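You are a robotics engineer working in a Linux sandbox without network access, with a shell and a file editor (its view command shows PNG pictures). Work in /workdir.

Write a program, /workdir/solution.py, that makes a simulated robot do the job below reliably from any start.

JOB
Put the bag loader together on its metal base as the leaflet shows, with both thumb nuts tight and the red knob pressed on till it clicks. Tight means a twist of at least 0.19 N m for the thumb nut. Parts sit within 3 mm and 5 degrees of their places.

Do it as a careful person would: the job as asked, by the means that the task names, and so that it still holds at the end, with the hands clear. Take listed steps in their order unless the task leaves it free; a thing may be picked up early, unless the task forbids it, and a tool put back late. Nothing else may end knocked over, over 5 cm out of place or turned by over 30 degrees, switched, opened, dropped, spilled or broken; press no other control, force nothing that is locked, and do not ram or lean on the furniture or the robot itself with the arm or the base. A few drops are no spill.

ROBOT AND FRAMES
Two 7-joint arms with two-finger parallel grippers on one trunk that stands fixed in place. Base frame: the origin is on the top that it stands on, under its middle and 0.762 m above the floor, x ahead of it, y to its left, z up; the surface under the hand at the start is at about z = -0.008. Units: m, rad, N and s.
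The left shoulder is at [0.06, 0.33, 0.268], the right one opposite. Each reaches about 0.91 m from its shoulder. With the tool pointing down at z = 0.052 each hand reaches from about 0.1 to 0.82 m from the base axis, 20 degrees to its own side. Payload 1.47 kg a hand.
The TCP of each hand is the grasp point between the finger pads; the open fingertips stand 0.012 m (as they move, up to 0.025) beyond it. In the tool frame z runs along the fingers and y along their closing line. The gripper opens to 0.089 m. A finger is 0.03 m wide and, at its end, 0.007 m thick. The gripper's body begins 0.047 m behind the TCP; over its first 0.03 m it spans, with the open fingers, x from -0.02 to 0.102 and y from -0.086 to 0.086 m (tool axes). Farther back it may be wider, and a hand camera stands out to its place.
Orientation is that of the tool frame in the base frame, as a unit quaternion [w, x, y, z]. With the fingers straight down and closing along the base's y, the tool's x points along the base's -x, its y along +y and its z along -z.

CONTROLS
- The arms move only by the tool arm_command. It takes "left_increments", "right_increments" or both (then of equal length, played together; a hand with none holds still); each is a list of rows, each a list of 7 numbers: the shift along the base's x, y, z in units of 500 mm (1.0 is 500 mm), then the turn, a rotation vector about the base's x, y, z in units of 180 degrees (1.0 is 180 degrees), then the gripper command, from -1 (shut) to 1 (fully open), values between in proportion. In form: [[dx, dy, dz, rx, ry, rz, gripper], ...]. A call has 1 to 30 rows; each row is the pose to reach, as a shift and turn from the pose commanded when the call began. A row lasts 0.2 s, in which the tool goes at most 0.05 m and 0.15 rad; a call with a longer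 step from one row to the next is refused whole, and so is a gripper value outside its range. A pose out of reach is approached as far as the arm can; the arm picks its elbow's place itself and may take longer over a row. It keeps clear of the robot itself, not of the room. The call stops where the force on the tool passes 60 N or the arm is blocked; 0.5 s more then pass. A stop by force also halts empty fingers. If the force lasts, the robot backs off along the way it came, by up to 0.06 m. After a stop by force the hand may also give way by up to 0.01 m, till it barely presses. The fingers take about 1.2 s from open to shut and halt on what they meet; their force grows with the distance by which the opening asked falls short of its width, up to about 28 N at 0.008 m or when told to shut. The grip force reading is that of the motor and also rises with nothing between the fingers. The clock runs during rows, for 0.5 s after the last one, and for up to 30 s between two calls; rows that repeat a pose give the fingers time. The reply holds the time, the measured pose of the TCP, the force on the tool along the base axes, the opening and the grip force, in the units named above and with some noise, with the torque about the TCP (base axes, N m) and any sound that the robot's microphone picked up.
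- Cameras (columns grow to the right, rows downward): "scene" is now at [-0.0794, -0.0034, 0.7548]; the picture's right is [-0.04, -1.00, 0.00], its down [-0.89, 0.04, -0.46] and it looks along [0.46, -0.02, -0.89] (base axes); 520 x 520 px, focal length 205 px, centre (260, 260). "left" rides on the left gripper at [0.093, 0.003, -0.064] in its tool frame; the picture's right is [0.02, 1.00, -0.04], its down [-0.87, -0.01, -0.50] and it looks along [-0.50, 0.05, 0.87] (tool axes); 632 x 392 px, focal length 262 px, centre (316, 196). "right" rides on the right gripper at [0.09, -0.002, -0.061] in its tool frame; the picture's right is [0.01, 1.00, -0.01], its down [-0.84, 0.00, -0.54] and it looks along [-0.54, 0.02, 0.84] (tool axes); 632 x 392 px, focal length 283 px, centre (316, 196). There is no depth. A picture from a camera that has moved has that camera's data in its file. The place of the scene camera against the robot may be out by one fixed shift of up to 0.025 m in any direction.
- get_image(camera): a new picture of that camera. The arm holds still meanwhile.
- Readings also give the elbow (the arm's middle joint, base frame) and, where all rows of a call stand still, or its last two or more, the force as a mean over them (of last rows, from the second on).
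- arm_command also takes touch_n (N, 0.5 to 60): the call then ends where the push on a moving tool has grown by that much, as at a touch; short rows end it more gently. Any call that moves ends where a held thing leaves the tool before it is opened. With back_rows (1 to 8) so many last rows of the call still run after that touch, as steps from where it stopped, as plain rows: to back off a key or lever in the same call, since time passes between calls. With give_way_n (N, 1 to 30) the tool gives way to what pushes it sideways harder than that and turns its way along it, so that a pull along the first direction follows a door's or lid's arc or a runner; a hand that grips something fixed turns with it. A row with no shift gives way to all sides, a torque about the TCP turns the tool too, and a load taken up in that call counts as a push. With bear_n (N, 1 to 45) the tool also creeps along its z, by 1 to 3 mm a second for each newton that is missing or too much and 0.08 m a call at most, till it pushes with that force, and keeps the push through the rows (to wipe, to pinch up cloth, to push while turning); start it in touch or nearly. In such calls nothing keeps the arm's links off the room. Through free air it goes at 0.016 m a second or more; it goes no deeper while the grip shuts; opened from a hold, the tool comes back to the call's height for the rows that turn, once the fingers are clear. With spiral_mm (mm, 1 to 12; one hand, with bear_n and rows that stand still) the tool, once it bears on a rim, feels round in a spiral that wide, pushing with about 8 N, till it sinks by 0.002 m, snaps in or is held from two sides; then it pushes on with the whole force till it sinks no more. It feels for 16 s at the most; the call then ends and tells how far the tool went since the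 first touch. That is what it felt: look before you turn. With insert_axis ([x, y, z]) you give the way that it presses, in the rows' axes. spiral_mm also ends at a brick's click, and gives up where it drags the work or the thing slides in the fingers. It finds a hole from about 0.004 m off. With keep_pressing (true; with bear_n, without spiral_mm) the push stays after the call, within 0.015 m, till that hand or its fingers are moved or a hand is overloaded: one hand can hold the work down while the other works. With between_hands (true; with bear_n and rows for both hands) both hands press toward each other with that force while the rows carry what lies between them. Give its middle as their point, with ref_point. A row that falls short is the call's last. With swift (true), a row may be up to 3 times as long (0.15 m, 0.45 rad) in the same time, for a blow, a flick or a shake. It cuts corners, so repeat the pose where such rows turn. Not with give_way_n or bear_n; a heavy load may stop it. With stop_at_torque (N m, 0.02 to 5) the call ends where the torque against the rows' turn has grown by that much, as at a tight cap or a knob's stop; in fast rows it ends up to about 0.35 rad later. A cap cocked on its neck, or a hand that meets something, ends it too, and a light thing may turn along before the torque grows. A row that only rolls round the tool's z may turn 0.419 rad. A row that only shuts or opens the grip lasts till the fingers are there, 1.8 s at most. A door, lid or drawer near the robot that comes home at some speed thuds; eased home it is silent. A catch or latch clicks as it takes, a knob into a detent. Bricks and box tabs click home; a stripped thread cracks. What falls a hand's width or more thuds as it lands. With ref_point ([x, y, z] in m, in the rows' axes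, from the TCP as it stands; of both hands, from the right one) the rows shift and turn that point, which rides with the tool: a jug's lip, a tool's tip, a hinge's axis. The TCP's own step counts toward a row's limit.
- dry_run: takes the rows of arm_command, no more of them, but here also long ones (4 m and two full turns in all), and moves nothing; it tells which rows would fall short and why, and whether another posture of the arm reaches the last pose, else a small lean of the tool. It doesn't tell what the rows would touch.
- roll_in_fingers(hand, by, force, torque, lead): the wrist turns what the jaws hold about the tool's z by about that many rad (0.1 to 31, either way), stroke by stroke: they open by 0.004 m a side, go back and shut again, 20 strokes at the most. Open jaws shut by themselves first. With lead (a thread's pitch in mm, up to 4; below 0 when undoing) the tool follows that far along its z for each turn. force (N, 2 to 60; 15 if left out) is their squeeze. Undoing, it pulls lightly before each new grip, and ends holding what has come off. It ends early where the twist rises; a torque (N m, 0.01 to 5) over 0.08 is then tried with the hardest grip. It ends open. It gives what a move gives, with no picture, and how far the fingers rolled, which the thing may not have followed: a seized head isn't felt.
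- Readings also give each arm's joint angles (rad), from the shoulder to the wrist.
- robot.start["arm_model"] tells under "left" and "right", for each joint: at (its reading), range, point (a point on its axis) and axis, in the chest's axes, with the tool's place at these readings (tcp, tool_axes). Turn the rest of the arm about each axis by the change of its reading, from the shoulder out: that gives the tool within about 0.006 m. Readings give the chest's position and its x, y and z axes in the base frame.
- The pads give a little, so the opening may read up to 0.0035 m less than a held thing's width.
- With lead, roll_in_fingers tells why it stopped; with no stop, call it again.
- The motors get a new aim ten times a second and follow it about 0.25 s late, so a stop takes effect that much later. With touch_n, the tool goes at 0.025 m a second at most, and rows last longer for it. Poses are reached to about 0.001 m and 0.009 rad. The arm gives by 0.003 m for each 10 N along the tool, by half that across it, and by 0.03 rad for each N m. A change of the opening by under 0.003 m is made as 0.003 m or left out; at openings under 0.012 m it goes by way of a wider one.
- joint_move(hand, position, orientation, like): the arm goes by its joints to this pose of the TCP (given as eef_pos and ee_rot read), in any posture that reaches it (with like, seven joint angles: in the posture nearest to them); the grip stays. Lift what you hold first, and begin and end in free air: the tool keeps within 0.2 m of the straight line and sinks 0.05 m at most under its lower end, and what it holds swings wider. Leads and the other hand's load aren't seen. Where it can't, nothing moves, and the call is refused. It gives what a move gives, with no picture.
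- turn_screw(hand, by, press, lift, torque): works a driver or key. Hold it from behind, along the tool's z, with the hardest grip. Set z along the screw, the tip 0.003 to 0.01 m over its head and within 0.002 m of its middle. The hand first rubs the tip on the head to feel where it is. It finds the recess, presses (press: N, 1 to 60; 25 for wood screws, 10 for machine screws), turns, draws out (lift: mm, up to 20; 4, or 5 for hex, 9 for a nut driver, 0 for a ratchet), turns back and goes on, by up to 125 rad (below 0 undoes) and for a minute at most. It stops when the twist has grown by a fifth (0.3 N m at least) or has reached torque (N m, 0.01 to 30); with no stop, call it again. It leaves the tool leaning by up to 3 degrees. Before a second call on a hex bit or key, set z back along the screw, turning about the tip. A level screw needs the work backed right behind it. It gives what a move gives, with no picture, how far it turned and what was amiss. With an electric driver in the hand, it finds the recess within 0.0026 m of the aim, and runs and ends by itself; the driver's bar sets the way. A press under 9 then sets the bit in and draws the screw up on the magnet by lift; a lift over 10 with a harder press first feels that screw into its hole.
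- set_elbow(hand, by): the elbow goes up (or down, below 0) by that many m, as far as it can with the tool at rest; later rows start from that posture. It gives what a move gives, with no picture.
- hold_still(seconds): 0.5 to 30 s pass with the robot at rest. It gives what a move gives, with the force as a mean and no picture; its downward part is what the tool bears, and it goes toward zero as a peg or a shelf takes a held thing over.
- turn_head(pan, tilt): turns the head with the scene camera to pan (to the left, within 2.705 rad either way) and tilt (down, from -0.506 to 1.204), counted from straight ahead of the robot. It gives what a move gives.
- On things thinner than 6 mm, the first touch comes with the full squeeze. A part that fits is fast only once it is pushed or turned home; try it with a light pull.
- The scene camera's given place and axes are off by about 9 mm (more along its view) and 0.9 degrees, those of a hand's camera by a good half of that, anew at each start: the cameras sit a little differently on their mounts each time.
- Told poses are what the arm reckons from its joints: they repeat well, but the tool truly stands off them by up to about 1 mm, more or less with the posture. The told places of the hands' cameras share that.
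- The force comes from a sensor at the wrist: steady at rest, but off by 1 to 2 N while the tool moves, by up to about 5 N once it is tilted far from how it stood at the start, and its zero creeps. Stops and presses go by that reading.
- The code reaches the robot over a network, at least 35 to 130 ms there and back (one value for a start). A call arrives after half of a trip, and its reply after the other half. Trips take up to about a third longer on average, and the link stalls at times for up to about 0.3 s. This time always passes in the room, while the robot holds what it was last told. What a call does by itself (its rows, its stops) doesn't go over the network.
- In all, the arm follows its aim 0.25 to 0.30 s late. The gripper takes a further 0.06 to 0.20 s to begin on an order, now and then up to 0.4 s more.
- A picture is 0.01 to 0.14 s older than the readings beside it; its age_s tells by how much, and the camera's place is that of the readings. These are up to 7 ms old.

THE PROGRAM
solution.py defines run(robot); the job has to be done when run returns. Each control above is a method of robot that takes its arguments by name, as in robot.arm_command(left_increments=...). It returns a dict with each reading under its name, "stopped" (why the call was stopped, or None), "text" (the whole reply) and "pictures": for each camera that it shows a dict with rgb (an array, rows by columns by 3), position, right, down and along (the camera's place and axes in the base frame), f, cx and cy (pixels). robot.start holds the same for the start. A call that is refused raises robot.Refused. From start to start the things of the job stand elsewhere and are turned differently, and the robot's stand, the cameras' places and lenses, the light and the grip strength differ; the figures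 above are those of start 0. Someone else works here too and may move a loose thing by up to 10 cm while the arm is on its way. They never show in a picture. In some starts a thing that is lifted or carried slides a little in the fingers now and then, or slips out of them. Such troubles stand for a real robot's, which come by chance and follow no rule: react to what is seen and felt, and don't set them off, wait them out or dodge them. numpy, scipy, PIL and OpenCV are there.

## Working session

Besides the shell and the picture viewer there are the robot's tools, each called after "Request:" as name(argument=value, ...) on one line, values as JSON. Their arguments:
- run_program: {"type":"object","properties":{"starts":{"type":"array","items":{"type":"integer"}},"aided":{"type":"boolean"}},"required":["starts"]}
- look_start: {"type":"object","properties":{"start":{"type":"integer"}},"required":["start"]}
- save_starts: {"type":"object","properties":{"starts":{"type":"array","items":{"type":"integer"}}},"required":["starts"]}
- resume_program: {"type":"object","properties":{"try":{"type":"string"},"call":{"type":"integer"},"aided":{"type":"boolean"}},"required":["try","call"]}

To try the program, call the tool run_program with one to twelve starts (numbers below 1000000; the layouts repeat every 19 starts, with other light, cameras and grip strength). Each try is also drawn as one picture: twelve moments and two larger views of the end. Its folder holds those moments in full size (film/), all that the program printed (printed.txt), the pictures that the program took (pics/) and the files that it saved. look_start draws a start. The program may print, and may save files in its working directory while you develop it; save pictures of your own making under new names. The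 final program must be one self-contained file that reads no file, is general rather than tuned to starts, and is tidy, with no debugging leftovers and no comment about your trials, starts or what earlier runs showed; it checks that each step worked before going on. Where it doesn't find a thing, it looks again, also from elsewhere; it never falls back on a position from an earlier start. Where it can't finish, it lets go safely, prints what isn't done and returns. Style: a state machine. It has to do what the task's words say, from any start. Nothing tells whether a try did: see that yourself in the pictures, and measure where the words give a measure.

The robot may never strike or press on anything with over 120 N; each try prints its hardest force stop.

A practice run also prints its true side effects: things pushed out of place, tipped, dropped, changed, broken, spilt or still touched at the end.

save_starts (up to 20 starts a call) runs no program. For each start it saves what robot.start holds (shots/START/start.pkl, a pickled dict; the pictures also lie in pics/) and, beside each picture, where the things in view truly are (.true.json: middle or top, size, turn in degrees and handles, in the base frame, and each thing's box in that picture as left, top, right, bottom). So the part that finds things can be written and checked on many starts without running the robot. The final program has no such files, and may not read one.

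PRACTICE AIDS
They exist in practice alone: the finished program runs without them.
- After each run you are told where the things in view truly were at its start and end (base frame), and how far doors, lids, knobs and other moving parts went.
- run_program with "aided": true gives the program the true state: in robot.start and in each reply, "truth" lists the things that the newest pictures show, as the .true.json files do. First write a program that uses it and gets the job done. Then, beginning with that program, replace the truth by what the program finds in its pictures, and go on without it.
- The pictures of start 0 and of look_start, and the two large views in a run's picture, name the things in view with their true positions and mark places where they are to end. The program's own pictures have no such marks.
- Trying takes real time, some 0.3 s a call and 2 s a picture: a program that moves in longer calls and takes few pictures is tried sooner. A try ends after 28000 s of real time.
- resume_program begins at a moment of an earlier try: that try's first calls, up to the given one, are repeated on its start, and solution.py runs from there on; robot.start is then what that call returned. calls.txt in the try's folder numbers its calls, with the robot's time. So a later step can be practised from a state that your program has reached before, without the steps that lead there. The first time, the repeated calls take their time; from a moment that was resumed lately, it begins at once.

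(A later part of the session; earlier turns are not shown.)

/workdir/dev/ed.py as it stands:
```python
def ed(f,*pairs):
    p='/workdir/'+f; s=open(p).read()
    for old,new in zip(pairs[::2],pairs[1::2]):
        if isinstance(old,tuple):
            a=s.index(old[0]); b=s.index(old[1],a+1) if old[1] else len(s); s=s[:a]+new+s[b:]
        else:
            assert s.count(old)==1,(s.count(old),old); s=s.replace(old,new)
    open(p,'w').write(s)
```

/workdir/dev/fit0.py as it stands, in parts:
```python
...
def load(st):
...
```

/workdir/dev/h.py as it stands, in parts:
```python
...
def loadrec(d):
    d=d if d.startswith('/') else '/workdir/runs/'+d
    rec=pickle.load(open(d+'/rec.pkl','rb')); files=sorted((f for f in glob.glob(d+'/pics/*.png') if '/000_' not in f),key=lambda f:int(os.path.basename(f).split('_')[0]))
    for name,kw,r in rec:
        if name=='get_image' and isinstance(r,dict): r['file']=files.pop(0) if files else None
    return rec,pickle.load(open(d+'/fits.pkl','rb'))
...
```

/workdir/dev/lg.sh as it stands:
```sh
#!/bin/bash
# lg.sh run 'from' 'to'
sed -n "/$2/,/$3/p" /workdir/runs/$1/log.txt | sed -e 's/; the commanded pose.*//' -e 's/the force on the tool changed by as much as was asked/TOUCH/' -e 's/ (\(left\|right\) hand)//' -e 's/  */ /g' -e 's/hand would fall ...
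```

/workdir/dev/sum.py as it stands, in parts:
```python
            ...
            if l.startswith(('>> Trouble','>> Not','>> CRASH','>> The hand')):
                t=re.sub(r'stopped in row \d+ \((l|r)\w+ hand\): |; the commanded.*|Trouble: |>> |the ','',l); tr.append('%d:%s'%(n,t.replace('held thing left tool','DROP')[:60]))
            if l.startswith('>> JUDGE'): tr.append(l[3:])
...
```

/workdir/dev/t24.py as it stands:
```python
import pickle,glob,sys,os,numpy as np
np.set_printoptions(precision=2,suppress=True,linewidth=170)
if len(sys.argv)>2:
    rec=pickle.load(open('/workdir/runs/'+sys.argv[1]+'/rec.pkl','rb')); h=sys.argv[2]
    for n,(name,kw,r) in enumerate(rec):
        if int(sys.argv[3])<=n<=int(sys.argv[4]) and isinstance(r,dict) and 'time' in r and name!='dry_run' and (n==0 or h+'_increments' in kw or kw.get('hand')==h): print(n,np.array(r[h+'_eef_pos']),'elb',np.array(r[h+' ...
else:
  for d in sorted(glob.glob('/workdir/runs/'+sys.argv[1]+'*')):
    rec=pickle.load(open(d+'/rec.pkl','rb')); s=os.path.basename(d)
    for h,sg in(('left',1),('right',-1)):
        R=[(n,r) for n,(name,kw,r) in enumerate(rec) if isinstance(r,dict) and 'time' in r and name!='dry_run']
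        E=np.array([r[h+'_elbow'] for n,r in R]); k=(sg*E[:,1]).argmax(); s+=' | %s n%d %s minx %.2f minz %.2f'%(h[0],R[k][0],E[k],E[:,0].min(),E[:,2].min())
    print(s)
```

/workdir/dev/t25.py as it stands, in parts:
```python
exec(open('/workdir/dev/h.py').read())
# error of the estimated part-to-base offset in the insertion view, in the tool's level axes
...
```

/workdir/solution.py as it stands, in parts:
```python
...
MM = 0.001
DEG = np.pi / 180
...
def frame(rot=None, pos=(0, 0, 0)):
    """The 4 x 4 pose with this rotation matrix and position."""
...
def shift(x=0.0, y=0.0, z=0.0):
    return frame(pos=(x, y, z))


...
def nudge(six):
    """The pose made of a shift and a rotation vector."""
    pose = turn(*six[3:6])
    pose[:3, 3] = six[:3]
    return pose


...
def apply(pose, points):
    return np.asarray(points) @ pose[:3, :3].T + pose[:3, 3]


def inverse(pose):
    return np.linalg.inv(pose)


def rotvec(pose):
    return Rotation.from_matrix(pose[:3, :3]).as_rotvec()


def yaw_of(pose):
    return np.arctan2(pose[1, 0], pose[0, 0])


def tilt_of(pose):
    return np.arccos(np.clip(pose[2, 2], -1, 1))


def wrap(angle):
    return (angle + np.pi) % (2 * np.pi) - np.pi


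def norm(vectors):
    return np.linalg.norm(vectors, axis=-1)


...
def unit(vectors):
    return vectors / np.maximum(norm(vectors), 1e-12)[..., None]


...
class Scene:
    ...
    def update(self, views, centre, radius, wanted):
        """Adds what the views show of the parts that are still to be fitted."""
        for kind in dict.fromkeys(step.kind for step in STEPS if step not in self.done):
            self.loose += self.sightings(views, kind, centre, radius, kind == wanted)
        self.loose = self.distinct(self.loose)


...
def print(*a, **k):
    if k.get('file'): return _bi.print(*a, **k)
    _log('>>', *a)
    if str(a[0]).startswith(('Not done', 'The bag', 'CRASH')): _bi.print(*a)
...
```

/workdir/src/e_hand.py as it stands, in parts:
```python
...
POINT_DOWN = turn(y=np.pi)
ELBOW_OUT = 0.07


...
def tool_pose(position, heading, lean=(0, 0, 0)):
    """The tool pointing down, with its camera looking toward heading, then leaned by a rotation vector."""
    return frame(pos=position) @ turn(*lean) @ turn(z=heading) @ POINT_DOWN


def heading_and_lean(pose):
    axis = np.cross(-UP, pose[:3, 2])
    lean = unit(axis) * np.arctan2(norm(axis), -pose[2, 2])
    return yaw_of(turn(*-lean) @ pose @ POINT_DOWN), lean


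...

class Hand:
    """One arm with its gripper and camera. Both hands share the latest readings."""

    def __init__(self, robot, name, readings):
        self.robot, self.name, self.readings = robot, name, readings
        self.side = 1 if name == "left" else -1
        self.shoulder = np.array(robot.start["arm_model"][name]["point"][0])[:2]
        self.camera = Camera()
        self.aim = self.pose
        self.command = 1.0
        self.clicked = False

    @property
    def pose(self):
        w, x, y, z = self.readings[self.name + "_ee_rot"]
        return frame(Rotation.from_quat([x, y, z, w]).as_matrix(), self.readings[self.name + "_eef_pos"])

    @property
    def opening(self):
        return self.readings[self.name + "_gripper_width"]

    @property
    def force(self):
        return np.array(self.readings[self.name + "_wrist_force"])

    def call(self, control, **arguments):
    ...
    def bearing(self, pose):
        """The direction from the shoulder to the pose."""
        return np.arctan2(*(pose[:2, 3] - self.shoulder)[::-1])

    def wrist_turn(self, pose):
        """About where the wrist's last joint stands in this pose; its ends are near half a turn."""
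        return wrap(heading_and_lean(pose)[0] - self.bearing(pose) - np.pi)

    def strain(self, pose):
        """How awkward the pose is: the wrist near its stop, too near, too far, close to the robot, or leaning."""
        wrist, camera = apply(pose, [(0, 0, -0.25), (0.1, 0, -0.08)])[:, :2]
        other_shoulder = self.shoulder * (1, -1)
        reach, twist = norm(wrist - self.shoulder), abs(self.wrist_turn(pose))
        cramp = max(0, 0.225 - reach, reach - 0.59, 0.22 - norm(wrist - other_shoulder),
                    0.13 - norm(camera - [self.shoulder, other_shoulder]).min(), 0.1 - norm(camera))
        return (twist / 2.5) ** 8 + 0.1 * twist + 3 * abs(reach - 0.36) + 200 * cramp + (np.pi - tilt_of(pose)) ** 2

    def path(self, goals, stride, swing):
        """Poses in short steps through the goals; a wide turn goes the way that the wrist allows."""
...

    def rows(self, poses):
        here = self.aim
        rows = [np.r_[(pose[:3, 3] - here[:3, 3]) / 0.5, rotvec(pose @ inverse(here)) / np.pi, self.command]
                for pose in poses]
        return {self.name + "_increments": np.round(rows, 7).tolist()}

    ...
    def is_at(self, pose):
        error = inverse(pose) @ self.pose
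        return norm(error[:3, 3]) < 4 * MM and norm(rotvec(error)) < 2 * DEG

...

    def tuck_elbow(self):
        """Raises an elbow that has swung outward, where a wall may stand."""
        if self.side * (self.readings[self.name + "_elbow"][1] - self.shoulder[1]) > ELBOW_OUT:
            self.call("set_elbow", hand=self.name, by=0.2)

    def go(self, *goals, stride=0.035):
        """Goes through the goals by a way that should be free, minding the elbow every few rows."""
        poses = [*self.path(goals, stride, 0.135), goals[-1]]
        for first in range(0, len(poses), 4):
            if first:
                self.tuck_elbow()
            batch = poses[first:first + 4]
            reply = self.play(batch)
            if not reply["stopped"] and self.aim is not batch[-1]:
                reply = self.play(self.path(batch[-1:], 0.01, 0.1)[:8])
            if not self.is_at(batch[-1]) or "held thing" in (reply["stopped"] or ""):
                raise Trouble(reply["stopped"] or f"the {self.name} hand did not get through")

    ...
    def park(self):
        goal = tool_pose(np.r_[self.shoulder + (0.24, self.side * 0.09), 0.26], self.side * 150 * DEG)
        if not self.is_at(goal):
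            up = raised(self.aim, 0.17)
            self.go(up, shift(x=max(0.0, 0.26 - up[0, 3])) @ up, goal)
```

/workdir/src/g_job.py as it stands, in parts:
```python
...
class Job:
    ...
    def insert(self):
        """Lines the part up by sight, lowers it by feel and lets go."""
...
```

Request:
run_program(starts=[14,17,18,2,3,6,8,10], aided=true)

```text
start 14: the program ran to its end; ended at 463 s after 342 calls; force stops 0; side effects: loader rail1 was dropped, not set down; pressed on wall return with the arm or base; picture: runs/021_start14/film.png
truly, at the start (base frame, m): nose plate middle [0.409, -0.066, 0.013], turned -104.0 degrees; guide rail middle [0.189, 0.034, 0.009], turned -99.0 degrees; guide rail middle [0.356, 0.152, 0.009], turned -9.0 degrees; bridge bar middle [0.267, -0.193, 0.011], turned 96.0 degrees; pusher block middle [0.317, 0.057, 0.015], turned 92.0 degrees; thumb nut middle [0.268, -0.344, 0.0], turned -118.0 degrees; thumb nut middle [0.38, -0.2, 0.008], turned -136.0 degrees; pusher knob middle [0.26, -0.236, 0.012], turned -178.0 degrees; bag loader leaflet middle [0.574, -0.057, 0.104], turned -91.0 degrees; loader base middle [0.284, -0.083, 0.031], turned -91.0 degrees; bag loader kitting board middle [0.312, -0.065, 0.002], turned -91.0 degrees
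truly, at the end (base frame, m): nose plate middle [0.284, -0.06, 0.029], turned -90.0 degrees; guide rail middle [0.32, -0.084, 0.035], turned -90.0 degrees; guide rail middle [0.317, 0.183, 0.009], turned 178.0 degrees; bridge bar middle [0.267, -0.193, 0.011], turned 96.0 degrees; pusher block middle [0.317, 0.058, 0.015], turned 91.0 degrees; thumb nut middle [0.268, -0.344, 0.0], turned -118.0 degrees; thumb nut middle [0.38, -0.2, 0.008], turned -136.0 degrees; pusher knob middle [0.26, -0.236, 0.012], turned -178.0 degrees; bag loader kitting board middle [0.312, -0.065, 0.002], turned -91.0 degrees; loader base middle [0.284, -0.083, 0.031], turned -91.0 degrees; bag loader leaflet middle [0.574, -0.057, 0.104], turned -91.0 degrees
Not done: guide rail, bridge bar, thumb nut, thumb nut, pusher block, red knob

start 17: the program ran to its end; ended at 1804 s after 1134 calls; force stops 0; side effects: none; picture: runs/021_start17/film.png
truly, at the start (base frame, m): nose plate middle [0.371, -0.034, 0.022], turned 103.0 degrees; guide rail middle [0.133, 0.121, 0.017], turned -139.0 degrees; guide rail middle [0.227, 0.187, 0.017], turned -6.0 degrees; bridge bar middle [0.243, -0.191, 0.02], turned 67.0 degrees; pusher block middle [0.323, -0.168, 0.025], turned 45.0 degrees; thumb nut middle [0.171, -0.347, 0.007], turned 152.0 degrees; thumb nut middle [0.268, 0.034, 0.016], turned -138.0 degrees; pusher knob middle [0.362, -0.244, 0.021], turned -31.0 degrees; bag loader leaflet middle [0.52, -0.015, 0.137], turned -84.0 degrees; bag loader kitting board middle [0.269, -0.05, 0.009], turned -83.0 degrees; loader base middle [0.244, -0.072, 0.043], turned -83.0 degrees
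truly, at the end (base frame, m): nose plate middle [0.241, -0.048, 0.041], turned -82.0 degrees; guide rail middle [0.28, -0.067, 0.048], turned -83.0 degrees; guide rail middle [0.208, -0.075, 0.048], turned 97.0 degrees; bridge bar middle [0.24, -0.039, 0.062], turned 97.0 degrees; pusher block middle [0.247, -0.096, 0.06], turned 97.0 degrees; thumb nut middle [0.276, -0.035, 0.074], turned 127.0 degrees; thumb nut middle [0.204, -0.043, 0.074], turned -5.0 degrees; pusher knob middle [0.247, -0.096, 0.08], turned -83.0 degrees; loader base middle [0.244, -0.071, 0.043], turned -83.0 degrees; bag loader kitting board middle [0.27, -0.05, 0.009], turned -83.0 degrees
The bag loader is put together.

start 18: the program ran to its end; ended at 586 s after 416 calls; force stops 0; side effects: loader bridge was dropped, not set down; pressed on wall return with the arm or base; picture: runs/021_start18/film.png
truly, at the start (base frame, m): nose plate middle [0.402, -0.022, 0.016], turned 103.0 degrees; guide rail middle [0.22, 0.075, 0.011], turned -143.0 degrees; guide rail middle [0.316, 0.191, 0.011], turned 47.0 degrees; bridge bar middle [0.284, -0.205, 0.014], turned 120.0 degrees; pusher block middle [0.433, -0.15, 0.018], turned 19.0 degrees; thumb nut middle [0.195, -0.217, 0.004], turned 158.0 degrees; thumb nut middle [0.403, -0.211, 0.01], turned -121.0 degrees; pusher knob middle [0.176, 0.005, 0.015], turned 22.0 degrees; bag loader leaflet middle [0.551, 0.028, 0.112], turned -77.0 degrees; bag loader kitting board middle [0.31, -0.05, 0.005], turned -77.0 degrees; loader base middle [0.287, -0.075, 0.034], turned -77.0 degrees
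truly, at the end (base frame, m): nose plate middle [0.282, -0.052, 0.032], turned -77.0 degrees; guide rail middle [0.323, -0.067, 0.038], turned -77.0 degrees; guide rail middle [0.251, -0.083, 0.038], turned 103.0 degrees; bridge bar middle [0.3, -0.159, 0.011], turned -73.0 degrees; pusher block middle [0.433, -0.15, 0.018], turned 19.0 degrees; thumb nut middle [0.195, -0.217, 0.004], turned 158.0 degrees; pusher knob middle [0.176, 0.005, 0.015], turned 22.0 degrees; bag loader leaflet middle [0.551, 0.028, 0.112], turned -77.0 degrees; loader base middle [0.287, -0.075, 0.034], turned -77.0 degrees; bag loader kitting board middle [0.31, -0.05, 0.005], turned -77.0 degrees
Not done: bridge bar, thumb nut, thumb nut, pusher block, red knob

start 2: the program ran to its end; ended at 1792 s after 1052 calls; force stops 0; side effects: none; picture: runs/021_start2/film.png
truly, at the start (base frame, m): nose plate middle [0.461, 0.078, 0.023], turned -116.0 degrees; guide rail middle [0.554, 0.29, 0.018], turned 156.0 degrees; guide rail middle [0.263, 0.224, 0.018], turned -136.0 degrees; bridge bar middle [0.234, 0.031, 0.021], turned -106.0 degrees; pusher block middle [0.366, -0.075, 0.026], turned -35.0 degrees; thumb nut middle [0.224, -0.053, 0.017], turned -133.0 degrees; pusher knob middle [0.281, -0.07, 0.022], turned 2.0 degrees; bag loader leaflet middle [0.597, -0.033, 0.141], turned -122.0 degrees; loader base middle [0.334, 0.129, 0.044], turned -123.0 degrees; bag loader kitting board middle [0.371, 0.129, 0.01], turned -123.0 degrees
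truly, at the end (base frame, m): nose plate middle [0.347, 0.151, 0.042], turned -123.0 degrees; guide rail middle [0.367, 0.108, 0.05], turned 57.0 degrees; guide rail middle [0.3, 0.151, 0.05], turned 57.0 degrees; bridge bar middle [0.352, 0.16, 0.064], turned -123.0 degrees; pusher block middle [0.318, 0.104, 0.062], turned 57.0 degrees; thumb nut middle [0.319, 0.182, 0.076], turned -97.0 degrees; thumb nut middle [0.387, 0.138, 0.076], turned -27.0 degrees; pusher knob middle [0.318, 0.104, 0.082], turned -106.0 degrees; loader base middle [0.333, 0.13, 0.044], turned -123.0 degrees; bag loader kitting board middle [0.371, 0.13, 0.01], turned -123.0 degrees
The bag loader is put together.

start 3: the program ran to its end; ended at 1566 s after 941 calls; force stops 0; side effects: none; picture: runs/021_start3/film.png
truly, at the start (base frame, m): nose plate middle [0.398, 0.074, 0.019], turned -107.0 degrees; guide rail middle [0.171, 0.064, 0.013], turned 109.0 degrees; guide rail middle [0.222, 0.186, 0.013], turned 67.0 degrees; bridge bar middle [0.229, -0.075, 0.017], turned -92.0 degrees; pusher block middle [0.371, -0.071, 0.021], turned -141.0 degrees; thumb nut middle [0.145, -0.102, 0.012], turned -80.0 degrees; thumb nut middle [0.306, -0.222, 0.003], turned -115.0 degrees; pusher knob middle [0.34, -0.133, 0.018], turned -82.0 degrees; bag loader leaflet middle [0.568, 0.119, 0.126], turned -92.0 degrees; bag loader kitting board middle [0.297, 0.079, 0.006], turned -93.0 degrees; loader base middle [0.266, 0.06, 0.04], turned -93.0 degrees
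truly, at the end (base frame, m): nose plate middle [0.266, 0.086, 0.037], turned -92.0 degrees; guide rail middle [0.305, 0.059, 0.045], turned 87.0 degrees; guide rail middle [0.226, 0.062, 0.045], turned -93.0 degrees; bridge bar middle [0.267, 0.096, 0.058], turned -93.0 degrees; pusher block middle [0.264, 0.033, 0.057], turned -92.0 degrees; thumb nut middle [0.228, 0.098, 0.071], turned -121.0 degrees; thumb nut middle [0.306, 0.094, 0.071], turned 151.0 degrees; pusher knob middle [0.264, 0.033, 0.076], turned -143.0 degrees; bag loader kitting board middle [0.297, 0.079, 0.006], turned -93.0 degrees; loader base middle [0.265, 0.061, 0.04], turned -93.0 degrees; bag loader leaflet middle [0.568, 0.119, 0.126], turned -92.0 degrees
The bag loader is put together.

start 6: the program ran to its end; ended at 527 s after 375 calls; force stops 0; side effects: none; picture: runs/021_start6/film.png
truly, at the start (base frame, m): nose plate middle [0.305, -0.008, 0.018], turned -110.0 degrees; guide rail middle [0.108, 0.087, 0.013], turned 93.0 degrees; guide rail middle [0.228, 0.172, 0.013], turned 154.0 degrees; bridge bar middle [0.138, -0.093, 0.016], turned -97.0 degrees; pusher block middle [0.288, -0.155, 0.02], turned -170.0 degrees; thumb nut middle [0.246, 0.115, 0.012], turned 49.0 degrees; thumb nut middle [0.213, -0.188, 0.012], turned 136.0 degrees; pusher knob middle [0.18, -0.22, 0.017], turned 165.0 degrees; bag loader leaflet middle [0.455, -0.033, 0.112], turned -103.0 degrees; bag loader kitting board middle [0.217, 0.014, 0.007], turned -103.0 degrees; loader base middle [0.187, 0.003, 0.035], turned -103.0 degrees
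truly, at the end (base frame, m): nose plate middle [0.193, 0.025, 0.033], turned -103.0 degrees; guide rail middle [0.321, 0.189, 0.013], turned 138.0 degrees; guide rail middle [0.222, -0.005, 0.039], turned 77.0 degrees; bridge bar middle [0.138, -0.093, 0.016], turned -97.0 degrees; pusher block middle [0.288, -0.155, 0.02], turned -170.0 degrees; thumb nut middle [0.246, 0.115, 0.012], turned 49.0 degrees; thumb nut middle [0.213, -0.188, 0.012], turned 136.0 degrees; pusher knob middle [0.18, -0.22, 0.017], turned 165.0 degrees
Not done: guide rail, bridge bar, thumb nut, thumb nut, pusher block, red knob

start 8: the program ran to its end; ended at 756 s after 515 calls; force stops 0; side effects: none; picture: runs/021_start8/film.png
truly, at the start (base frame, m): nose plate middle [0.346, 0.023, 0.022], turned -89.0 degrees; guide rail middle [0.156, 0.242, 0.017], turned -112.0 degrees; guide rail middle [0.106, -0.065, 0.017], turned -93.0 degrees; bridge bar middle [0.196, -0.11, 0.02], turned -56.0 degrees; pusher block middle [0.357, -0.166, 0.024], turned -1.0 degrees; thumb nut middle [0.117, 0.094, 0.016], turned 123.0 degrees; thumb nut middle [0.26, -0.175, 0.016], turned -163.0 degrees; pusher knob middle [0.303, -0.082, 0.021], turned 124.0 degrees; bag loader leaflet middle [0.506, 0.049, 0.127], turned -93.0 degrees
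truly, at the end (base frame, m): nose plate middle [0.219, 0.031, 0.04], turned -91.0 degrees; guide rail middle [0.263, 0.197, 0.017], turned 179.0 degrees; guide rail middle [0.256, 0.006, 0.047], turned -91.0 degrees; bridge bar middle [0.196, -0.11, 0.02], turned -56.0 degrees; pusher block middle [0.357, -0.166, 0.024], turned -1.0 degrees; thumb nut middle [0.117, 0.094, 0.016], turned 123.0 degrees; thumb nut middle [0.26, -0.175, 0.016], turned -163.0 degrees; pusher knob middle [0.303, -0.082, 0.021], turned 124.0 degrees
Not done: guide rail, bridge bar, thumb nut, thumb nut, pusher block, red knob

start 10: the program ran to its end; ended at 1817 s after 1188 calls; force stops 0; side effects: none; picture: runs/021_start10/film.png
truly, at the start (base frame, m): nose plate middle [0.462, 0.113, 0.016], turned -85.0 degrees; guide rail middle [0.244, 0.108, 0.01], turned 105.0 degrees; guide rail middle [0.253, 0.355, 0.01], turned -100.0 degrees; bridge bar middle [0.313, -0.04, 0.014], turned 116.0 degrees; pusher block middle [0.512, -0.044, 0.018], turned 14.0 degrees; thumb nut middle [0.432, -0.187, 0.0], turned 179.0 degrees; thumb nut middle [0.239, -0.209, 0.0], turned 46.0 degrees; pusher knob middle [0.394, -0.047, 0.015], turned 33.0 degrees; loader base middle [0.331, 0.076, 0.037], turned -85.0 degrees; bag loader leaflet middle [0.641, 0.11, 0.135], turned -84.0 degrees; bag loader kitting board middle [0.358, 0.098, 0.002], turned -85.0 degrees
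truly, at the end (base frame, m): nose plate middle [0.328, 0.099, 0.035], turned -85.0 degrees; guide rail middle [0.368, 0.079, 0.042], turned 95.0 degrees; guide rail middle [0.294, 0.072, 0.042], turned 95.0 degrees; bridge bar middle [0.327, 0.109, 0.056], turned 95.0 degrees; pusher block middle [0.512, -0.044, 0.018], turned 14.0 degrees; thumb nut middle [0.365, 0.112, 0.069], turned 124.0 degrees; thumb nut middle [0.351, 0.075, 0.05], turned 95.0 degrees; pusher knob middle [0.394, -0.047, 0.015], turned 33.0 degrees; bag loader kitting board middle [0.357, 0.098, 0.002], turned -85.0 degrees; loader base middle [0.33, 0.076, 0.037], turned -85.0 degrees
Not done: thumb nut, pusher block, red knob
```

```bash
cd /workdir && python3 - <<'E'
import sys; sys.path.insert(0,'/workdir/dev')
from ed import ed
ed('dev/sum.py',"tr.append('%d:%s'%(n,t.replace('held thing left tool','DROP')[:60]))","t=t.replace('held thing left tool','DROP').replace('DROP (injected)','inj')[:44]\n                if not t.startswith('Not done') and not any(x.endswith(t) and len(t)>5 for x in tr[-3:]): tr.append('%d:%s'%(n,t))")
E
python3 dev/sum.py 021; python3 dev/t24.py 021
```

```text
021_start10 n1187 cpu249  0FCSCSipcnk 1ipcRVipcDipcDipcDipcnk 2ipcRVipcnk 3ipcRVipcnk 4ipcRViRVipcnkWk 5SSSiRViSiRViiSiRVSiRVSiRVSiRVSiRVSSSiRViSiiSiRViiSiRVSEND | 171:inj; 376:inj; 452:inj; 531:inj; 552:no hand can get at thumb nut; JUDGE 1 1 1 1 1 71![ 36.  58. -20.]!a90 206![109. 171. -36.]!a9 129![102.  53. -60.]
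021_start14 n341 cpu60  0FCSCSipcnk 1ipcRVipcnk 2ipcRVipcDRDRcDRDRcDRDRcDRDRcDRDEND | 169:inj; 252:inj; 302:arm was blocked (forearm on something outsid; 341:The hand could not be parked: arm was blocke; JUDGE 1 1 73![ 0. 73. -0.] 148![143. -15. -36.]!a7 168![148.  61. -49.] 206![148. 135. -49.] 173![-168.   31.  -30.] 138![127. -21. -50.]
021_start17 n1133 cpu169  0FCSCSipcnk 1ipcRVipcnk 2ipRiipcRVipcnk 3ipcRVipcnk 4ipcRViiipcnkWk 5SSSiSiSSipcDipcRVipcnkWk 6ipcRVipcnk 7ipcRVipcDipcDipcnkPkQVQVQV 8END | 174:inj; 239:guide rail has moved; 275:inj; 349:inj; 421:inj; 719:inj; 859:inj; 935:inj; JUDGE 0 1 1 1 1 1 1 1
021_start18 n415 cpu87  0FCSCRCRCRCRCRCRCRCSipcnk 1ipcRVipcnk 2ipcRVipcnk 3ipcRViRVSiRVSRSRSRSRSRSRREND | 55:arm was blocked; 56:arm was blocked (forearm on something outsid; 173:inj; 248:inj; 324:inj; 345:no hand can get at bridge bar; 386:arm was blocked (forearm on something outsid; 415:The hand could not be parked: arm was blocke; JUDGE 0 0!a180 0 124![118.  -6. -39.]!a161 203![192.  46. -50.] 182![151. -85. -56.]!a15 152![ 80. 125. -31.]!a6 165![-129.  -90.  -50.]
021_start2 n1051 cpu192  0FCSCSiipcnk 1ipcRVipcnk 2ipcRVipcnk 3ipcnRVik 4ipcRViipcnkWk 5SSSipcRViipcnkWk 6ipcRipcnk 7ipcRViipcDipcDipcnkPkQV 8END | 186:inj; 268:inj; 374:inj; 440:inj; 622:inj; 776:inj; 846:inj; JUDGE 1 1!a180 1 1 1 1 2 2
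021_start3 n940 cpu142  0FCSCSipcnk 1ipcRVipcnk 2ipcRViipcDipcDipcDipcnk 3ipcRVipcnk 4ipcRVipcnkWk 5ipcRVipcnkWk 6ipcnRVik 7ipcRVipcDipcnkPk 8END | 165:inj; 239:inj; 445:inj; 526:inj; 644:inj; 769:inj; 831:inj; JUDGE 1 1 1!a180 0 0 1 1 1
021_start6 n374 cpu73  0FCSCSipcnk 1ipcRVipRViipcnk 2ipcDRiRVipcDRRRRRRRREND | 160:inj; 187:guide rail has moved; 289:right hand did not get through; 374:The hand could not be parked: right hand did; JUDGE 1 1 71![-0. 71.  0.] 142![136. -26. -34.]!a6 103![-91.  -2. -49.] 123![-91.  67. -49.] 174![106. 134. -29.]!a23 204![194.  43. -48.]
021_start8 n514 cpu131  0FCSCSipcnk 1ipcRVipcnk 2ipcRVipcDipRipcDipcDipcDRipcDipcDipcDiEND | 164:inj; 240:inj; 310:DROP; 407:DROP; JUDGE 1 1 74![ 1. 74.  1.] 158![152. -19. -39.]!a36 160![ -49. -142.  -55.] 100![-49. -68. -55.] 205![142. 144. -34.] 119![ 60.  87. -55.]
021_start10 | l n215 [-0.09  0.51  0.45] minx -0.22 minz 0.35 | r n1034 [-0.05 -0.56  0.42] minx -0.15 minz 0.42
021_start14 | l n324 [0.07 0.55 0.46] minx -0.13 minz 0.43 | r n223 [-0.04 -0.49  0.5 ] minx -0.14 minz 0.46
021_start17 | l n831 [0.14 0.53 0.47] minx -0.14 minz 0.44 | r n630 [-0.06 -0.49  0.49] minx -0.17 minz 0.43
021_start18 | l n408 [0.03 0.53 0.49] minx -0.13 minz 0.41 | r n7 [ 0.06 -0.51  0.51] minx -0.13 minz 0.47
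021_start2 | l n706 [0.14 0.55 0.45] minx -0.23 minz 0.32 | r n587 [-0.02 -0.5   0.5 ] minx -0.13 minz 0.42
021_start3 | l n330 [-0.07  0.6   0.28] minx -0.16 minz 0.28 | r n9 [ 0.01 -0.45  0.54] minx -0.15 minz 0.38
021_start6 | l n2 [-0.02  0.41  0.54] minx -0.17 minz 0.43 | r n9 [ 0.08 -0.48  0.52] minx -0.18 minz 0.40
021_start8 | l n345 [-0.04  0.61  0.28] minx -0.16 minz 0.27 | r n288 [-0.06 -0.57  0.39] minx -0.21 minz 0.37
```

```bash
cd /workdir && python3 dev/t24.py 021_start18 left 44 60 | cut -c1-150; echo; python3 dev/t24.py 021_start18 left 379 387| cut -c1-150; echo;  python3 dev/t24.py 021_start14 left 295 302| cut -c1-150; echo; python3 dev/t24.py 021_start6 right 283 292| cut -c1-150;  bash dev/lg.sh 021_start6 '^288 ' '^290 ' 250; python3 dev/t24.py 021_start6 right 340 356| cut -c1-150 | awk 'NR%2'; bash dev/lg.sh 021_start6 '^354 ' '^355 ' 250
```

```text
44 [ 0.29 -0.07  0.12] elb [0.31 0.35 0.43] [-0.28  0.99  1.57  2.13 -1.06  1.28 -1.19] 
45 [ 0.29 -0.09  0.1 ] elb [0.31 0.33 0.42] [-0.19  1.    1.49  2.09 -1.1   1.23 -1.17] 
46 [ 0.29 -0.09  0.07] elb [0.32 0.32 0.41] [-0.17  1.04  1.43  2.1  -1.16  1.2  -1.15] 
47 [ 0.29 -0.09  0.05] elb [0.32 0.32 0.41] [-0.16  1.05  1.4   2.11 -1.18  1.18 -1.14] stopped in row 12 (left hand): the force on the tool changed
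48 [ 0.29 -0.09  0.14] elb [0.31 0.33 0.44] [-0.23  0.96  1.59  2.06 -1.02  1.32 -1.2 ] 
50 [ 0.29 -0.04  0.18] elb [0.28 0.39 0.45] [-0.48  0.92  1.78  2.19 -0.92  1.35 -1.01] 
51 [0.29 0.07 0.2 ] elb [0.23 0.49 0.45] [-0.97  0.98  2.06  2.43 -0.83  1.4  -0.64] 
52 [0.29 0.07 0.2 ] elb [0.05 0.4  0.56] [-1.92  0.4   2.78  2.5  -0.16  1.03 -1.22] 
53 [0.3  0.18 0.22] elb [0.   0.48 0.52] [-2.06  0.74  2.7   2.64 -0.32  1.21 -0.81] 
54 [0.3  0.18 0.22] elb [-0.01  0.47  0.52] [-2.16  0.72  2.79  2.65 -0.25  1.19 -0.88] 
55 [0.3  0.25 0.23] elb [-0.07  0.48  0.49] [-2.37  0.87  2.78  2.68 -0.28  1.3  -0.73] stopped in row 4 (left hand): the arm was blocked; the comma
56 [0.3  0.27 0.23] elb [-0.07  0.48  0.49] [-2.38  0.9   2.74  2.67 -0.32  1.34 -0.67] stopped in row 4 (left hand): the arm was blocked (forearm o
57 [0.3  0.27 0.24] elb [-0.08  0.47  0.49] [-2.44  0.89  2.78  2.68 -0.29  1.33 -0.69] stopped in row 4 (left hand): the arm was blocked (forearm o
58 [0.3  0.29 0.24] elb [-0.09  0.46  0.49] [-2.5   0.9   2.77  2.67 -0.3   1.35 -0.67] stopped in row 4 (left hand): the arm was blocked (forearm o
59 [0.3  0.31 0.24] elb [-0.1   0.46  0.48] [-2.53  0.92  2.75  2.66 -0.33  1.38 -0.62] stopped in row 4 (left hand): the arm was blocked (forearm o
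60 [0.3  0.33 0.25] elb [-0.1   0.46  0.48] [-2.57  0.94  2.73  2.65 -0.35  1.4  -0.58] stopped in row 4 (left hand): the arm was blocked (forearm o

386 [0.29 0.33 0.26] elb [-0.12  0.45  0.47] [-2.62  1.    2.8   2.66 -0.3   1.45 -0.39] stopped in row 4 (left hand): the arm was blocked (forearm o
387 [0.29 0.33 0.28] elb [-0.12  0.47  0.46] [-2.56  1.01  2.77  2.6  -0.32  1.52 -0.34] 

295 [0.28 0.1  0.13] elb [-0.01  0.43  0.54] [-2.26  0.58  2.93  2.97  0.53  0.46 -1.46] 
296 [0.29 0.11 0.13] elb [0.02 0.47 0.53] [-2.06  0.64  2.52  2.97  0.38  0.48 -1.9 ] 
297 [0.29 0.11 0.13] elb [-0.01  0.42  0.54] [-2.33  0.55  2.85  2.94  0.72  0.57 -2.13] 
298 [0.29 0.12 0.13] elb [0.02 0.44 0.54] [-2.2   0.55  2.53  2.91  0.66  0.65 -2.64] 
299 [0.29 0.12 0.13] elb [0.01 0.42 0.55] [-2.3   0.51  2.63  2.9   0.75  0.69 -2.7 ] 
300 [0.3  0.14 0.13] elb [0.04 0.47 0.53] [-2.    0.59  2.15  2.86  0.53  0.71 -3.06] 
301 [0.3  0.14 0.13] elb [0.04 0.48 0.53] [-2.01  0.59  2.16  2.87  0.53  0.71 -3.06] 
302 [0.31 0.15 0.14] elb [0.06 0.55 0.47] [-1.81  0.86  1.79  2.83  0.11  0.71 -3.06] stopped in row 4 (left hand): the arm was blocked (forearm o

283 [0.26 0.07 0.18] elb [ 0.12 -0.36  0.56] [-1.22  0.28  2.2   2.5  -2.64  0.08  1.09] 
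284 [ 0.27 -0.02  0.2 ] elb [ 0.04 -0.38  0.56] [-2.21  0.35  2.85  2.6  -2.35 -0.33  1.01] 
285 [ 0.28 -0.11  0.21] elb [ 0.   -0.38  0.55] [-2.5   0.44  2.95  2.55 -2.7  -0.63  1.57] 
286 [ 0.29 -0.21  0.23] elb [-0.   -0.39  0.55] [-2.61  0.45  2.85  2.47 -2.92 -0.88  1.93] 
287 [ 0.29 -0.3   0.24] elb [ 0.   -0.37  0.56] [-2.83  0.39  2.82  2.37 -3.06 -1.06  2.13] 
288 [ 0.3  -0.34  0.25] elb [ 0.01 -0.35  0.56] [-3.06  0.33  2.92  2.31 -3.06 -1.11  2.14] 
289 [ 0.3  -0.34  0.25] elb [ 0.01 -0.35  0.56] [-3.06  0.33  2.91  2.31 -3.06 -1.11  2.14] 
290 [ 0.3  -0.34  0.27] elb [ 0.01 -0.35  0.56] [-3.05  0.34  2.89  2.26 -3.06 -1.18  2.14] 
288 t410 r n4 d[ 6.7 -94.2 15. ] p [ 295.2 -338.1 246.7] F [0.2, 0.1, 0.5] w23.6 g0 q7 2.1 right hand out of reach, approached as far as the arm can: row 2 (row 2: joint 1, 5 at its end (1 is at the shoulder); short by 0.011 m and 0.052 rad)
289 t410 r n6 d[ 3.1 -58.4 9.5] p [ 296.3 -341.3 247.7] F [-0.3, -0.5, 0.5] w23.6 g0 q7 2.1 right hand out of reach, approached as far as the arm can: row 1 (row 1: joint 1, 5 at its end (1 is at the shoulder); short by 0.007 m and 0.035 rad)
>> Trouble: the right hand did not get through
== recover 2 cpu 60
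290 t413 r n4 d[-1.2 -2.8 19.8] p [ 295.5 -344.1 266.7] F [0.3, -0.1, 0.1] w23.6 g0 q7 2.1 
340 [0.3  0.1  0.18] elb [ 0.11 -0.23  0.54] [-1.73 -0.23  2.37  2.53 -1.14 -0.81 -0.78] 
342 [ 0.3  -0.07  0.2 ] elb [ 0.08 -0.37  0.56] [-2.06  0.22  2.45  2.43 -2.46 -0.66  0.97] 
344 [ 0.3  -0.25  0.23] elb [ 0.03 -0.38  0.56] [-2.52  0.33  2.64  2.35 -2.97 -1.01  1.91] 
346 [ 0.3  -0.35  0.25] elb [ 0.03 -0.35  0.56] [-3.05  0.27  2.88  2.26 -3.06 -1.15  2.11] 
348 [ 0.3  -0.35  0.27] elb [ 0.03 -0.35  0.56] [-3.04  0.28  2.86  2.21 -3.06 -1.21  2.12] 
350 [ 0.3  -0.36  0.27] elb [ 0.03 -0.35  0.56] [-3.05  0.27  2.85  2.2  -3.06 -1.21  2.12] 
352 [ 0.3  -0.36  0.29] elb [ 0.03 -0.35  0.56] [-3.04  0.27  2.84  2.15 -3.07 -1.26  2.13] 
354 [ 0.31 -0.37  0.3 ] elb [ 0.03 -0.35  0.56] [-3.03  0.27  2.81  2.09 -3.06 -1.32  2.13] 
356 [ 0.31 -0.37  0.3 ] elb [ 0.03 -0.35  0.56] [-3.03  0.26  2.8   2.1  -3.06 -1.31  2.14] 
354 t500 r n4 d[-0.2 -3.1 19.8] p [ 305.4 -365.4 304.7] F [0.3, -0.3, 0.3] w23.6 g0 q7 2.1 
== choose 2 cpu 71
355 t501 r n4 d[ -2.6 -27.2 -22.4] p [ 305.8 -366.8 302.8] F [0.2, -0.3, 0.3] w23.6 g0 q7 2.1 right hand out of reach, approached as far as the arm can: row 3 (row 3: joint 1, 5 at its end (1 is at the shoulder); short by 0.016 m and 0.07 rad)
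```

```bash
cd /workdir && cat > /tmp/e4.py <<'E'
import sys; sys.path.insert(0,'/workdir/dev')
from ed import ed
ed('src/e_hand.py',
'ELBOW_OUT = 0.07\n','',
'class Hand:','''class Arm:
    """An arm's chain of joints. In its plain posture the third joint is at zero, which keeps the elbow on top."""

    def __init__(self, start, name):
        model = start["arm_model"][name]
        chest = frame(np.transpose(start["chest axes"]), start["chest position"])
        self.joints, self.limits = np.array(model["at"]), np.array(model["range"]).T
        self.points, self.axes = apply(chest, model["point"]), unit(model["axis"] @ chest[:3, :3].T)
        self.tool = chest @ frame(np.transpose(model["tool_axes"]), model["tcp"])

    def forward(self, joints):
        """The tool's pose at these joint angles, and each joint's point and axis."""
        motion, points, axes = np.eye(4), [], []
        for point, axis, angle in zip(self.points, self.axes, joints - self.joints):
            points.append(apply(motion, point))
            axes.append(motion[:3, :3] @ axis)
            motion = motion @ nudge(np.r_[point, axis * angle]) @ shift(*-point)
        return motion @ self.tool, np.array(points), np.array(axes)

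    def solve(self, pose, joints):
        """The joint angles near these that reach the pose without the third joint's help, or None."""
        for _ in range(15):
            tool, points, axes = self.forward(joints)
            error = np.r_[(pose - tool)[:3, 3], 0.2 * rotvec(pose @ inverse(tool))]
            if norm(error) < 0.3 * MM:
                return joints
            rates = np.c_[np.cross(axes, tool[:3, 3] - points), 0.2 * axes]
            rates[2] = 0
            step = rates @ np.linalg.solve(rates.T @ rates + 1e-4 * np.eye(6), error)
            joints = joints + step / max(1, abs(step).max() / 0.5)
        return None


class Hand:''',
'        self.shoulder = np.array(robot.start["arm_model"][name]["point"][0])[:2]\n','''        self.arm = Arm(robot.start, name)
        self.shoulder = self.arm.points[0, :2]
''',
'''    @property
    def opening''','''    @property
    def joints(self):
        return np.array(self.readings[self.name + "_joint angles"])

    @property
    def opening''',
('    def strain(self, pose):','    def rows'),'''    def posture(self, pose):
        """The plain posture that reaches the pose, or None."""
        seed = [-self.side * self.bearing(pose), -0.2, 0, 2.1, 0, 1.1, self.side * self.wrist_turn(pose)]
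        joints = self.arm.solve(pose, np.array(seed))
        return None if joints is None else np.r_[joints[:6], wrap(joints[6])]

    def strain(self, pose):
        """How awkward the pose is: a joint near its stop, the wrist nearly straight, the tool leaning,
        the hand close to the robot, or the elbow out to the side, where a wall may stand."""
        joints = self.posture(pose)
        if joints is None:
            return np.inf
        wrist, camera = apply(pose, [(0, 0, -0.25), (0.1, 0, -0.08)])[:, :2]
        other_shoulder = self.shoulder * (1, -1)
        reach, twist = norm(wrist - self.shoulder), abs(joints[6])
        travel_left = np.minimum(joints - self.arm.limits[0], self.arm.limits[1] - joints)
        bind = max(0, 0.1 - travel_left.min(), 0.4 - joints[5], abs(joints[4]) - 1.7)
        cramp = max(0, 0.225 - reach, reach - 0.59, 0.22 - norm(wrist - other_shoulder),
                    0.13 - norm(camera - [self.shoulder, other_shoulder]).min(), 0.1 - norm(camera))
        elbow_out = max(0, self.side * (self.arm.forward(joints)[1][3, 1] - self.shoulder[1]) - 0.07)
        return ((twist / 2.5) ** 8 + 0.1 * twist + 3 * abs(reach - 0.36) + 50 * bind + 200 * cramp + 80 * elbow_out
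                + (np.pi - tilt_of(pose)) ** 2)

    def path(self, goals, stride, swing):
        """Poses in short steps through the goals; a wide turn goes the way that the wrist allows."""
        here, poses, wrist = self.aim, [], self.side * self.joints[6]
        for goal in goals:
            (heading, lean), (new_heading, new_lean) = heading_and_lean(here), heading_and_lean(goal)
            change, way = wrap(new_heading - heading), goal[:3, 3] - here[:3, 3]
            wrist += change - wrap(self.bearing(goal) - self.bearing(here))
            if abs(change) > 0.5 or norm(way[:2]) > 0.06:
                joints = self.posture(goal)
                turns = round(((0 if joints is None else self.side * joints[6]) - wrist) / (2 * np.pi))
                change, wrist = change + 2 * np.pi * turns, wrist + 2 * np.pi * turns
            count = int(max(norm(way) / stride, (abs(change) + norm(new_lean - lean)) / swing)) + 1
            poses += [tool_pose(here[:3, 3] + t * way, heading + t * change, lean + t * (new_lean - lean))
                      for t in np.arange(1, count + 1) / count]
            here = goal
        return poses

''',
('    def tuck_elbow','    def go('),'''    def straighten(self):
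        """Brings an arm that has drifted back to its plain posture, in steps so small that the tool stays put."""
        pose, drift = self.aim, self.joints[2]
        x, y, z, w = Rotation.from_matrix(pose[:3, :3]).as_quat().tolist()
        for swivel in np.linspace(drift, 0, int(abs(drift) / 0.3) + 1)[1:]:
            joints = self.arm.solve(pose, np.r_[self.joints[:2], swivel, self.joints[3:]])
            if joints is None or norm((self.arm.forward((joints + self.joints) / 2)[0] - pose)[:3, 3]) > 10 * MM:
                return
            try:
                self.call("joint_move", hand=self.name, position=pose[:3, 3].tolist(), orientation=[w, x, y, z],
                          like=joints.tolist())
            except self.robot.Refused:
                return
            if self.is_at(pose):
                self.aim = pose

''',
'self.tuck_elbow()','self.straighten()',
'minding the elbow every few rows','minding the posture every few rows')
E
python3 /tmp/e4.py; cat > dev/xhead.py <<'E'

import re, pickle
def show(h,r,tag=''):
    ex=' | '.join(l for l in r['text'].split('\n') if not re.match(r'^(time|left_|right_|chest|head pan|(left|right) joints allow|taken)',l))
    print(tag,(h.pose[:3,3]*1000).round(1),'tilt%.1f yaw%.1f w%.1f'%(180-tilt_of(h.pose)/DEG,yaw_of(h.pose)/DEG,h.opening/MM),h.force,ex[:250])
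    return r
def hand(robot,name):
    robot.start['arm_model']=pickle.load(open('/workdir/shots/14/start.pkl','rb'))['arm_model']
    return Hand(robot,name,dict(robot.start))
E
cat > dev/t26.py <<'E'
exec(open('/workdir/dev/h.py').read())
import types
for d in sys.argv[1:]:
    rec,_=loadrec(d); rb=types.SimpleNamespace(start=rec[0][2])
    for nm in('left','right'):
        rd=dict(rb.start); h=Hand(rb,nm,rd); E=[];t=time.time(); S=[]; D=[]
        for n,(name,kw,r) in enumerate(rec):
            if name=='arm_command' and nm+'_increments' in kw:
                rd.update(r); E.append((h.arm.forward(h.joints)[0]-h.pose)[:3,3]*1000); j=h.posture(h.pose); S.append((h.strain(h.pose),n,j))
                if j is not None:
                    k=h.arm.solve(h.pose,j+[0,0,.55,0,0,0,0])
                    if k is not None: D.append((h.arm.forward((j+k)/2)[0]-h.pose)[:3,3]*1000)
        print(nm,'fk',abs(np.array(E)).max(0),'dev',abs(np.array(D)).max(0),'ms',(time.time()-t)/len(E)*1000//3,'strain',np.percentile([min(99,s[0]) for s in S],[50,90,100]),max(S,key=lambda s:s[0])[1:])
E
python3 dev/t26.py 018_start11 018_start15 021_start6
cat src/*.py dev/xhead.py > solution.py && cat >> solution.py <<'E'
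def run(robot):
    h=hand(robot,'left'); c=h.call
    def call(n,**k):
        try: r=c(n,**k)
        except robot.Refused as e: print('REF',e); raise
        if n=='joint_move': print('   like',np.round(k['like'],2))
        show(h,r,'%s %.1f %s %s'%(n[:3],r['time'],np.round(r['left_elbow'],2),h.joints.round(2))); return r
    h.call=call
    h.straighten(); h.park()
E
```

```text
left fk [1.17 0.88 0.81] dev [ 5.07  4.08 11.91] ms 1.0 strain [0.16 0.73 4.19] (150, array([ 0.79, -0.76,  0.  ,  2.98,  0.01,  0.92,  0.87]))
right fk [1.13 0.92 0.81] dev [ 5.11  4.08 11.93] ms 1.0 strain [0.27 0.54 9.55] (271, array([ 1.44, -0.54,  0.  ,  3.13, -0.03,  0.86, -0.03]))
left fk [0.66 1.03 0.38] dev [ 4.96  4.05 11.85] ms 1.0 strain [0.36 0.41 1.68] (8, array([ 1.19, -0.08,  0.  ,  2.43,  0.01,  0.79,  2.58]))
right fk [1.02 1.19 0.77] dev [ 5.09  6.37 12.75] ms 1.0 strain [0.18 0.77 6.11] (148, array([ 1.23, -0.7 ,  0.  ,  2.99, -0.01,  0.85,  1.35]))
left fk [0.56 0.78 0.76] dev [11.78  5.08 13.66] ms 1.0 strain [0.44 2.27 6.4 ] (20, array([ 0.83, -0.9 ,  0.  ,  2.7 , -0.  ,  1.34,  0.63]))
right fk [1.24 0.86 0.8 ] dev [12.78  8.89 15.83] ms 1.0 strain [ 0.39 14.87 78.35] (276, array([ 1.57,  0.71,  0.  ,  2.57,  0.4 , -1.14, -1.51]))
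```

Request:
resume_program(try="021_start18", call=48, aided=true)

```text
start 18: the program crashed; ended at 64 s after 4 calls; force stops 0; side effects: none; picture: runs/022_start18/film.png
truly, at the start (base frame, m): nose plate middle [0.402, -0.022, 0.016], turned 103.0 degrees; guide rail middle [0.22, 0.075, 0.011], turned -143.0 degrees; guide rail middle [0.316, 0.191, 0.011], turned 47.0 degrees; bridge bar middle [0.284, -0.205, 0.014], turned 120.0 degrees; pusher block middle [0.433, -0.15, 0.018], turned 19.0 degrees; thumb nut middle [0.195, -0.217, 0.004], turned 158.0 degrees; thumb nut middle [0.403, -0.211, 0.01], turned -121.0 degrees; pusher knob middle [0.176, 0.005, 0.015], turned 22.0 degrees; bag loader leaflet middle [0.551, 0.028, 0.112], turned -77.0 degrees; bag loader kitting board middle [0.31, -0.05, 0.005], turned -77.0 degrees; loader base middle [0.287, -0.075, 0.034], turned -77.0 degrees
truly, at the end (base frame, m): nose plate middle [0.402, -0.022, 0.016], turned 103.0 degrees; guide rail middle [0.22, 0.075, 0.011], turned -143.0 degrees; guide rail middle [0.316, 0.191, 0.011], turned 47.0 degrees; bridge bar middle [0.284, -0.205, 0.014], turned 120.0 degrees; pusher block middle [0.433, -0.15, 0.018], turned 19.0 degrees; thumb nut middle [0.195, -0.217, 0.004], turned 158.0 degrees; thumb nut middle [0.403, -0.211, 0.01], turned -121.0 degrees; pusher knob middle [0.176, 0.005, 0.015], turned 22.0 degrees; bag loader kitting board middle [0.31, -0.05, 0.005], turned -77.0 degrees; loader base middle [0.287, -0.075, 0.034], turned -77.0 degrees; bag loader leaflet middle [0.551, 0.028, 0.112], turned -77.0 degrees
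arm 59.6 [0.28 0.39 0.46] [-0.49  0.92  1.78  2.19 -0.92  1.35 -1.01] [291.5 -35.6 179.6] tilt0.3 yaw-155.4 w88.8 [ 0.5 -0.4 -0.2] 
arm 61.0 [0.23 0.49 0.45] [-0.97  0.98  2.06  2.44 -0.83  1.4  -0.64] [294.   71.9 198.6] tilt0.1 yaw-125.5 w88.8 [ 0.4  0.  -0.1] 
arm 62.4 [0.14 0.57 0.42] [-1.4   1.16  2.28  2.59 -0.77  1.54 -0.36] [295.7 178.8 217.4] tilt0.3 yaw-96.3 w88.8 [ 0.4 -0.5 -0.1] 
arm 64.4 [0.14 0.57 0.42] [-1.4   1.13  2.28  2.57 -0.76  1.53 -0.31] [297.5 175.8 218. ] tilt0.3 yaw-93.9 w88.8 [ 0.4 -0.5 -0.3] the left upper arm leant on something, up to 122 N | hardest press of base, trunk or arm so far: 120 N | stops so far: 1 | stopped in row 2 (left hand): the arm was blocked (upper arm on something outside); the commanded pose is now the measured one
Traceback (most recent call last):
  File "solution.py", line 1563, in run
    h.straighten(); h.park()
                    ~~~~~~^^
  File "solution.py", line 824, in park
    self.go(up, shift(x=max(0.0, 0.26 - up[0, 3])) @ up, goal)
    ~~~~~~~^^^^^^^^^^^^^^^^^^^^^^^^^^^^^^^^^^^^^^^^^^^^^^^^^^^
  File "solution.py", line 802, in go
    raise Trouble(reply["stopped"] or f"the {self.name} hand did not get through")
<run_path>.Trouble: stopped in row 2 (left hand): the arm was blocked (upper arm on something outside); the commanded pose is now the measured one
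```

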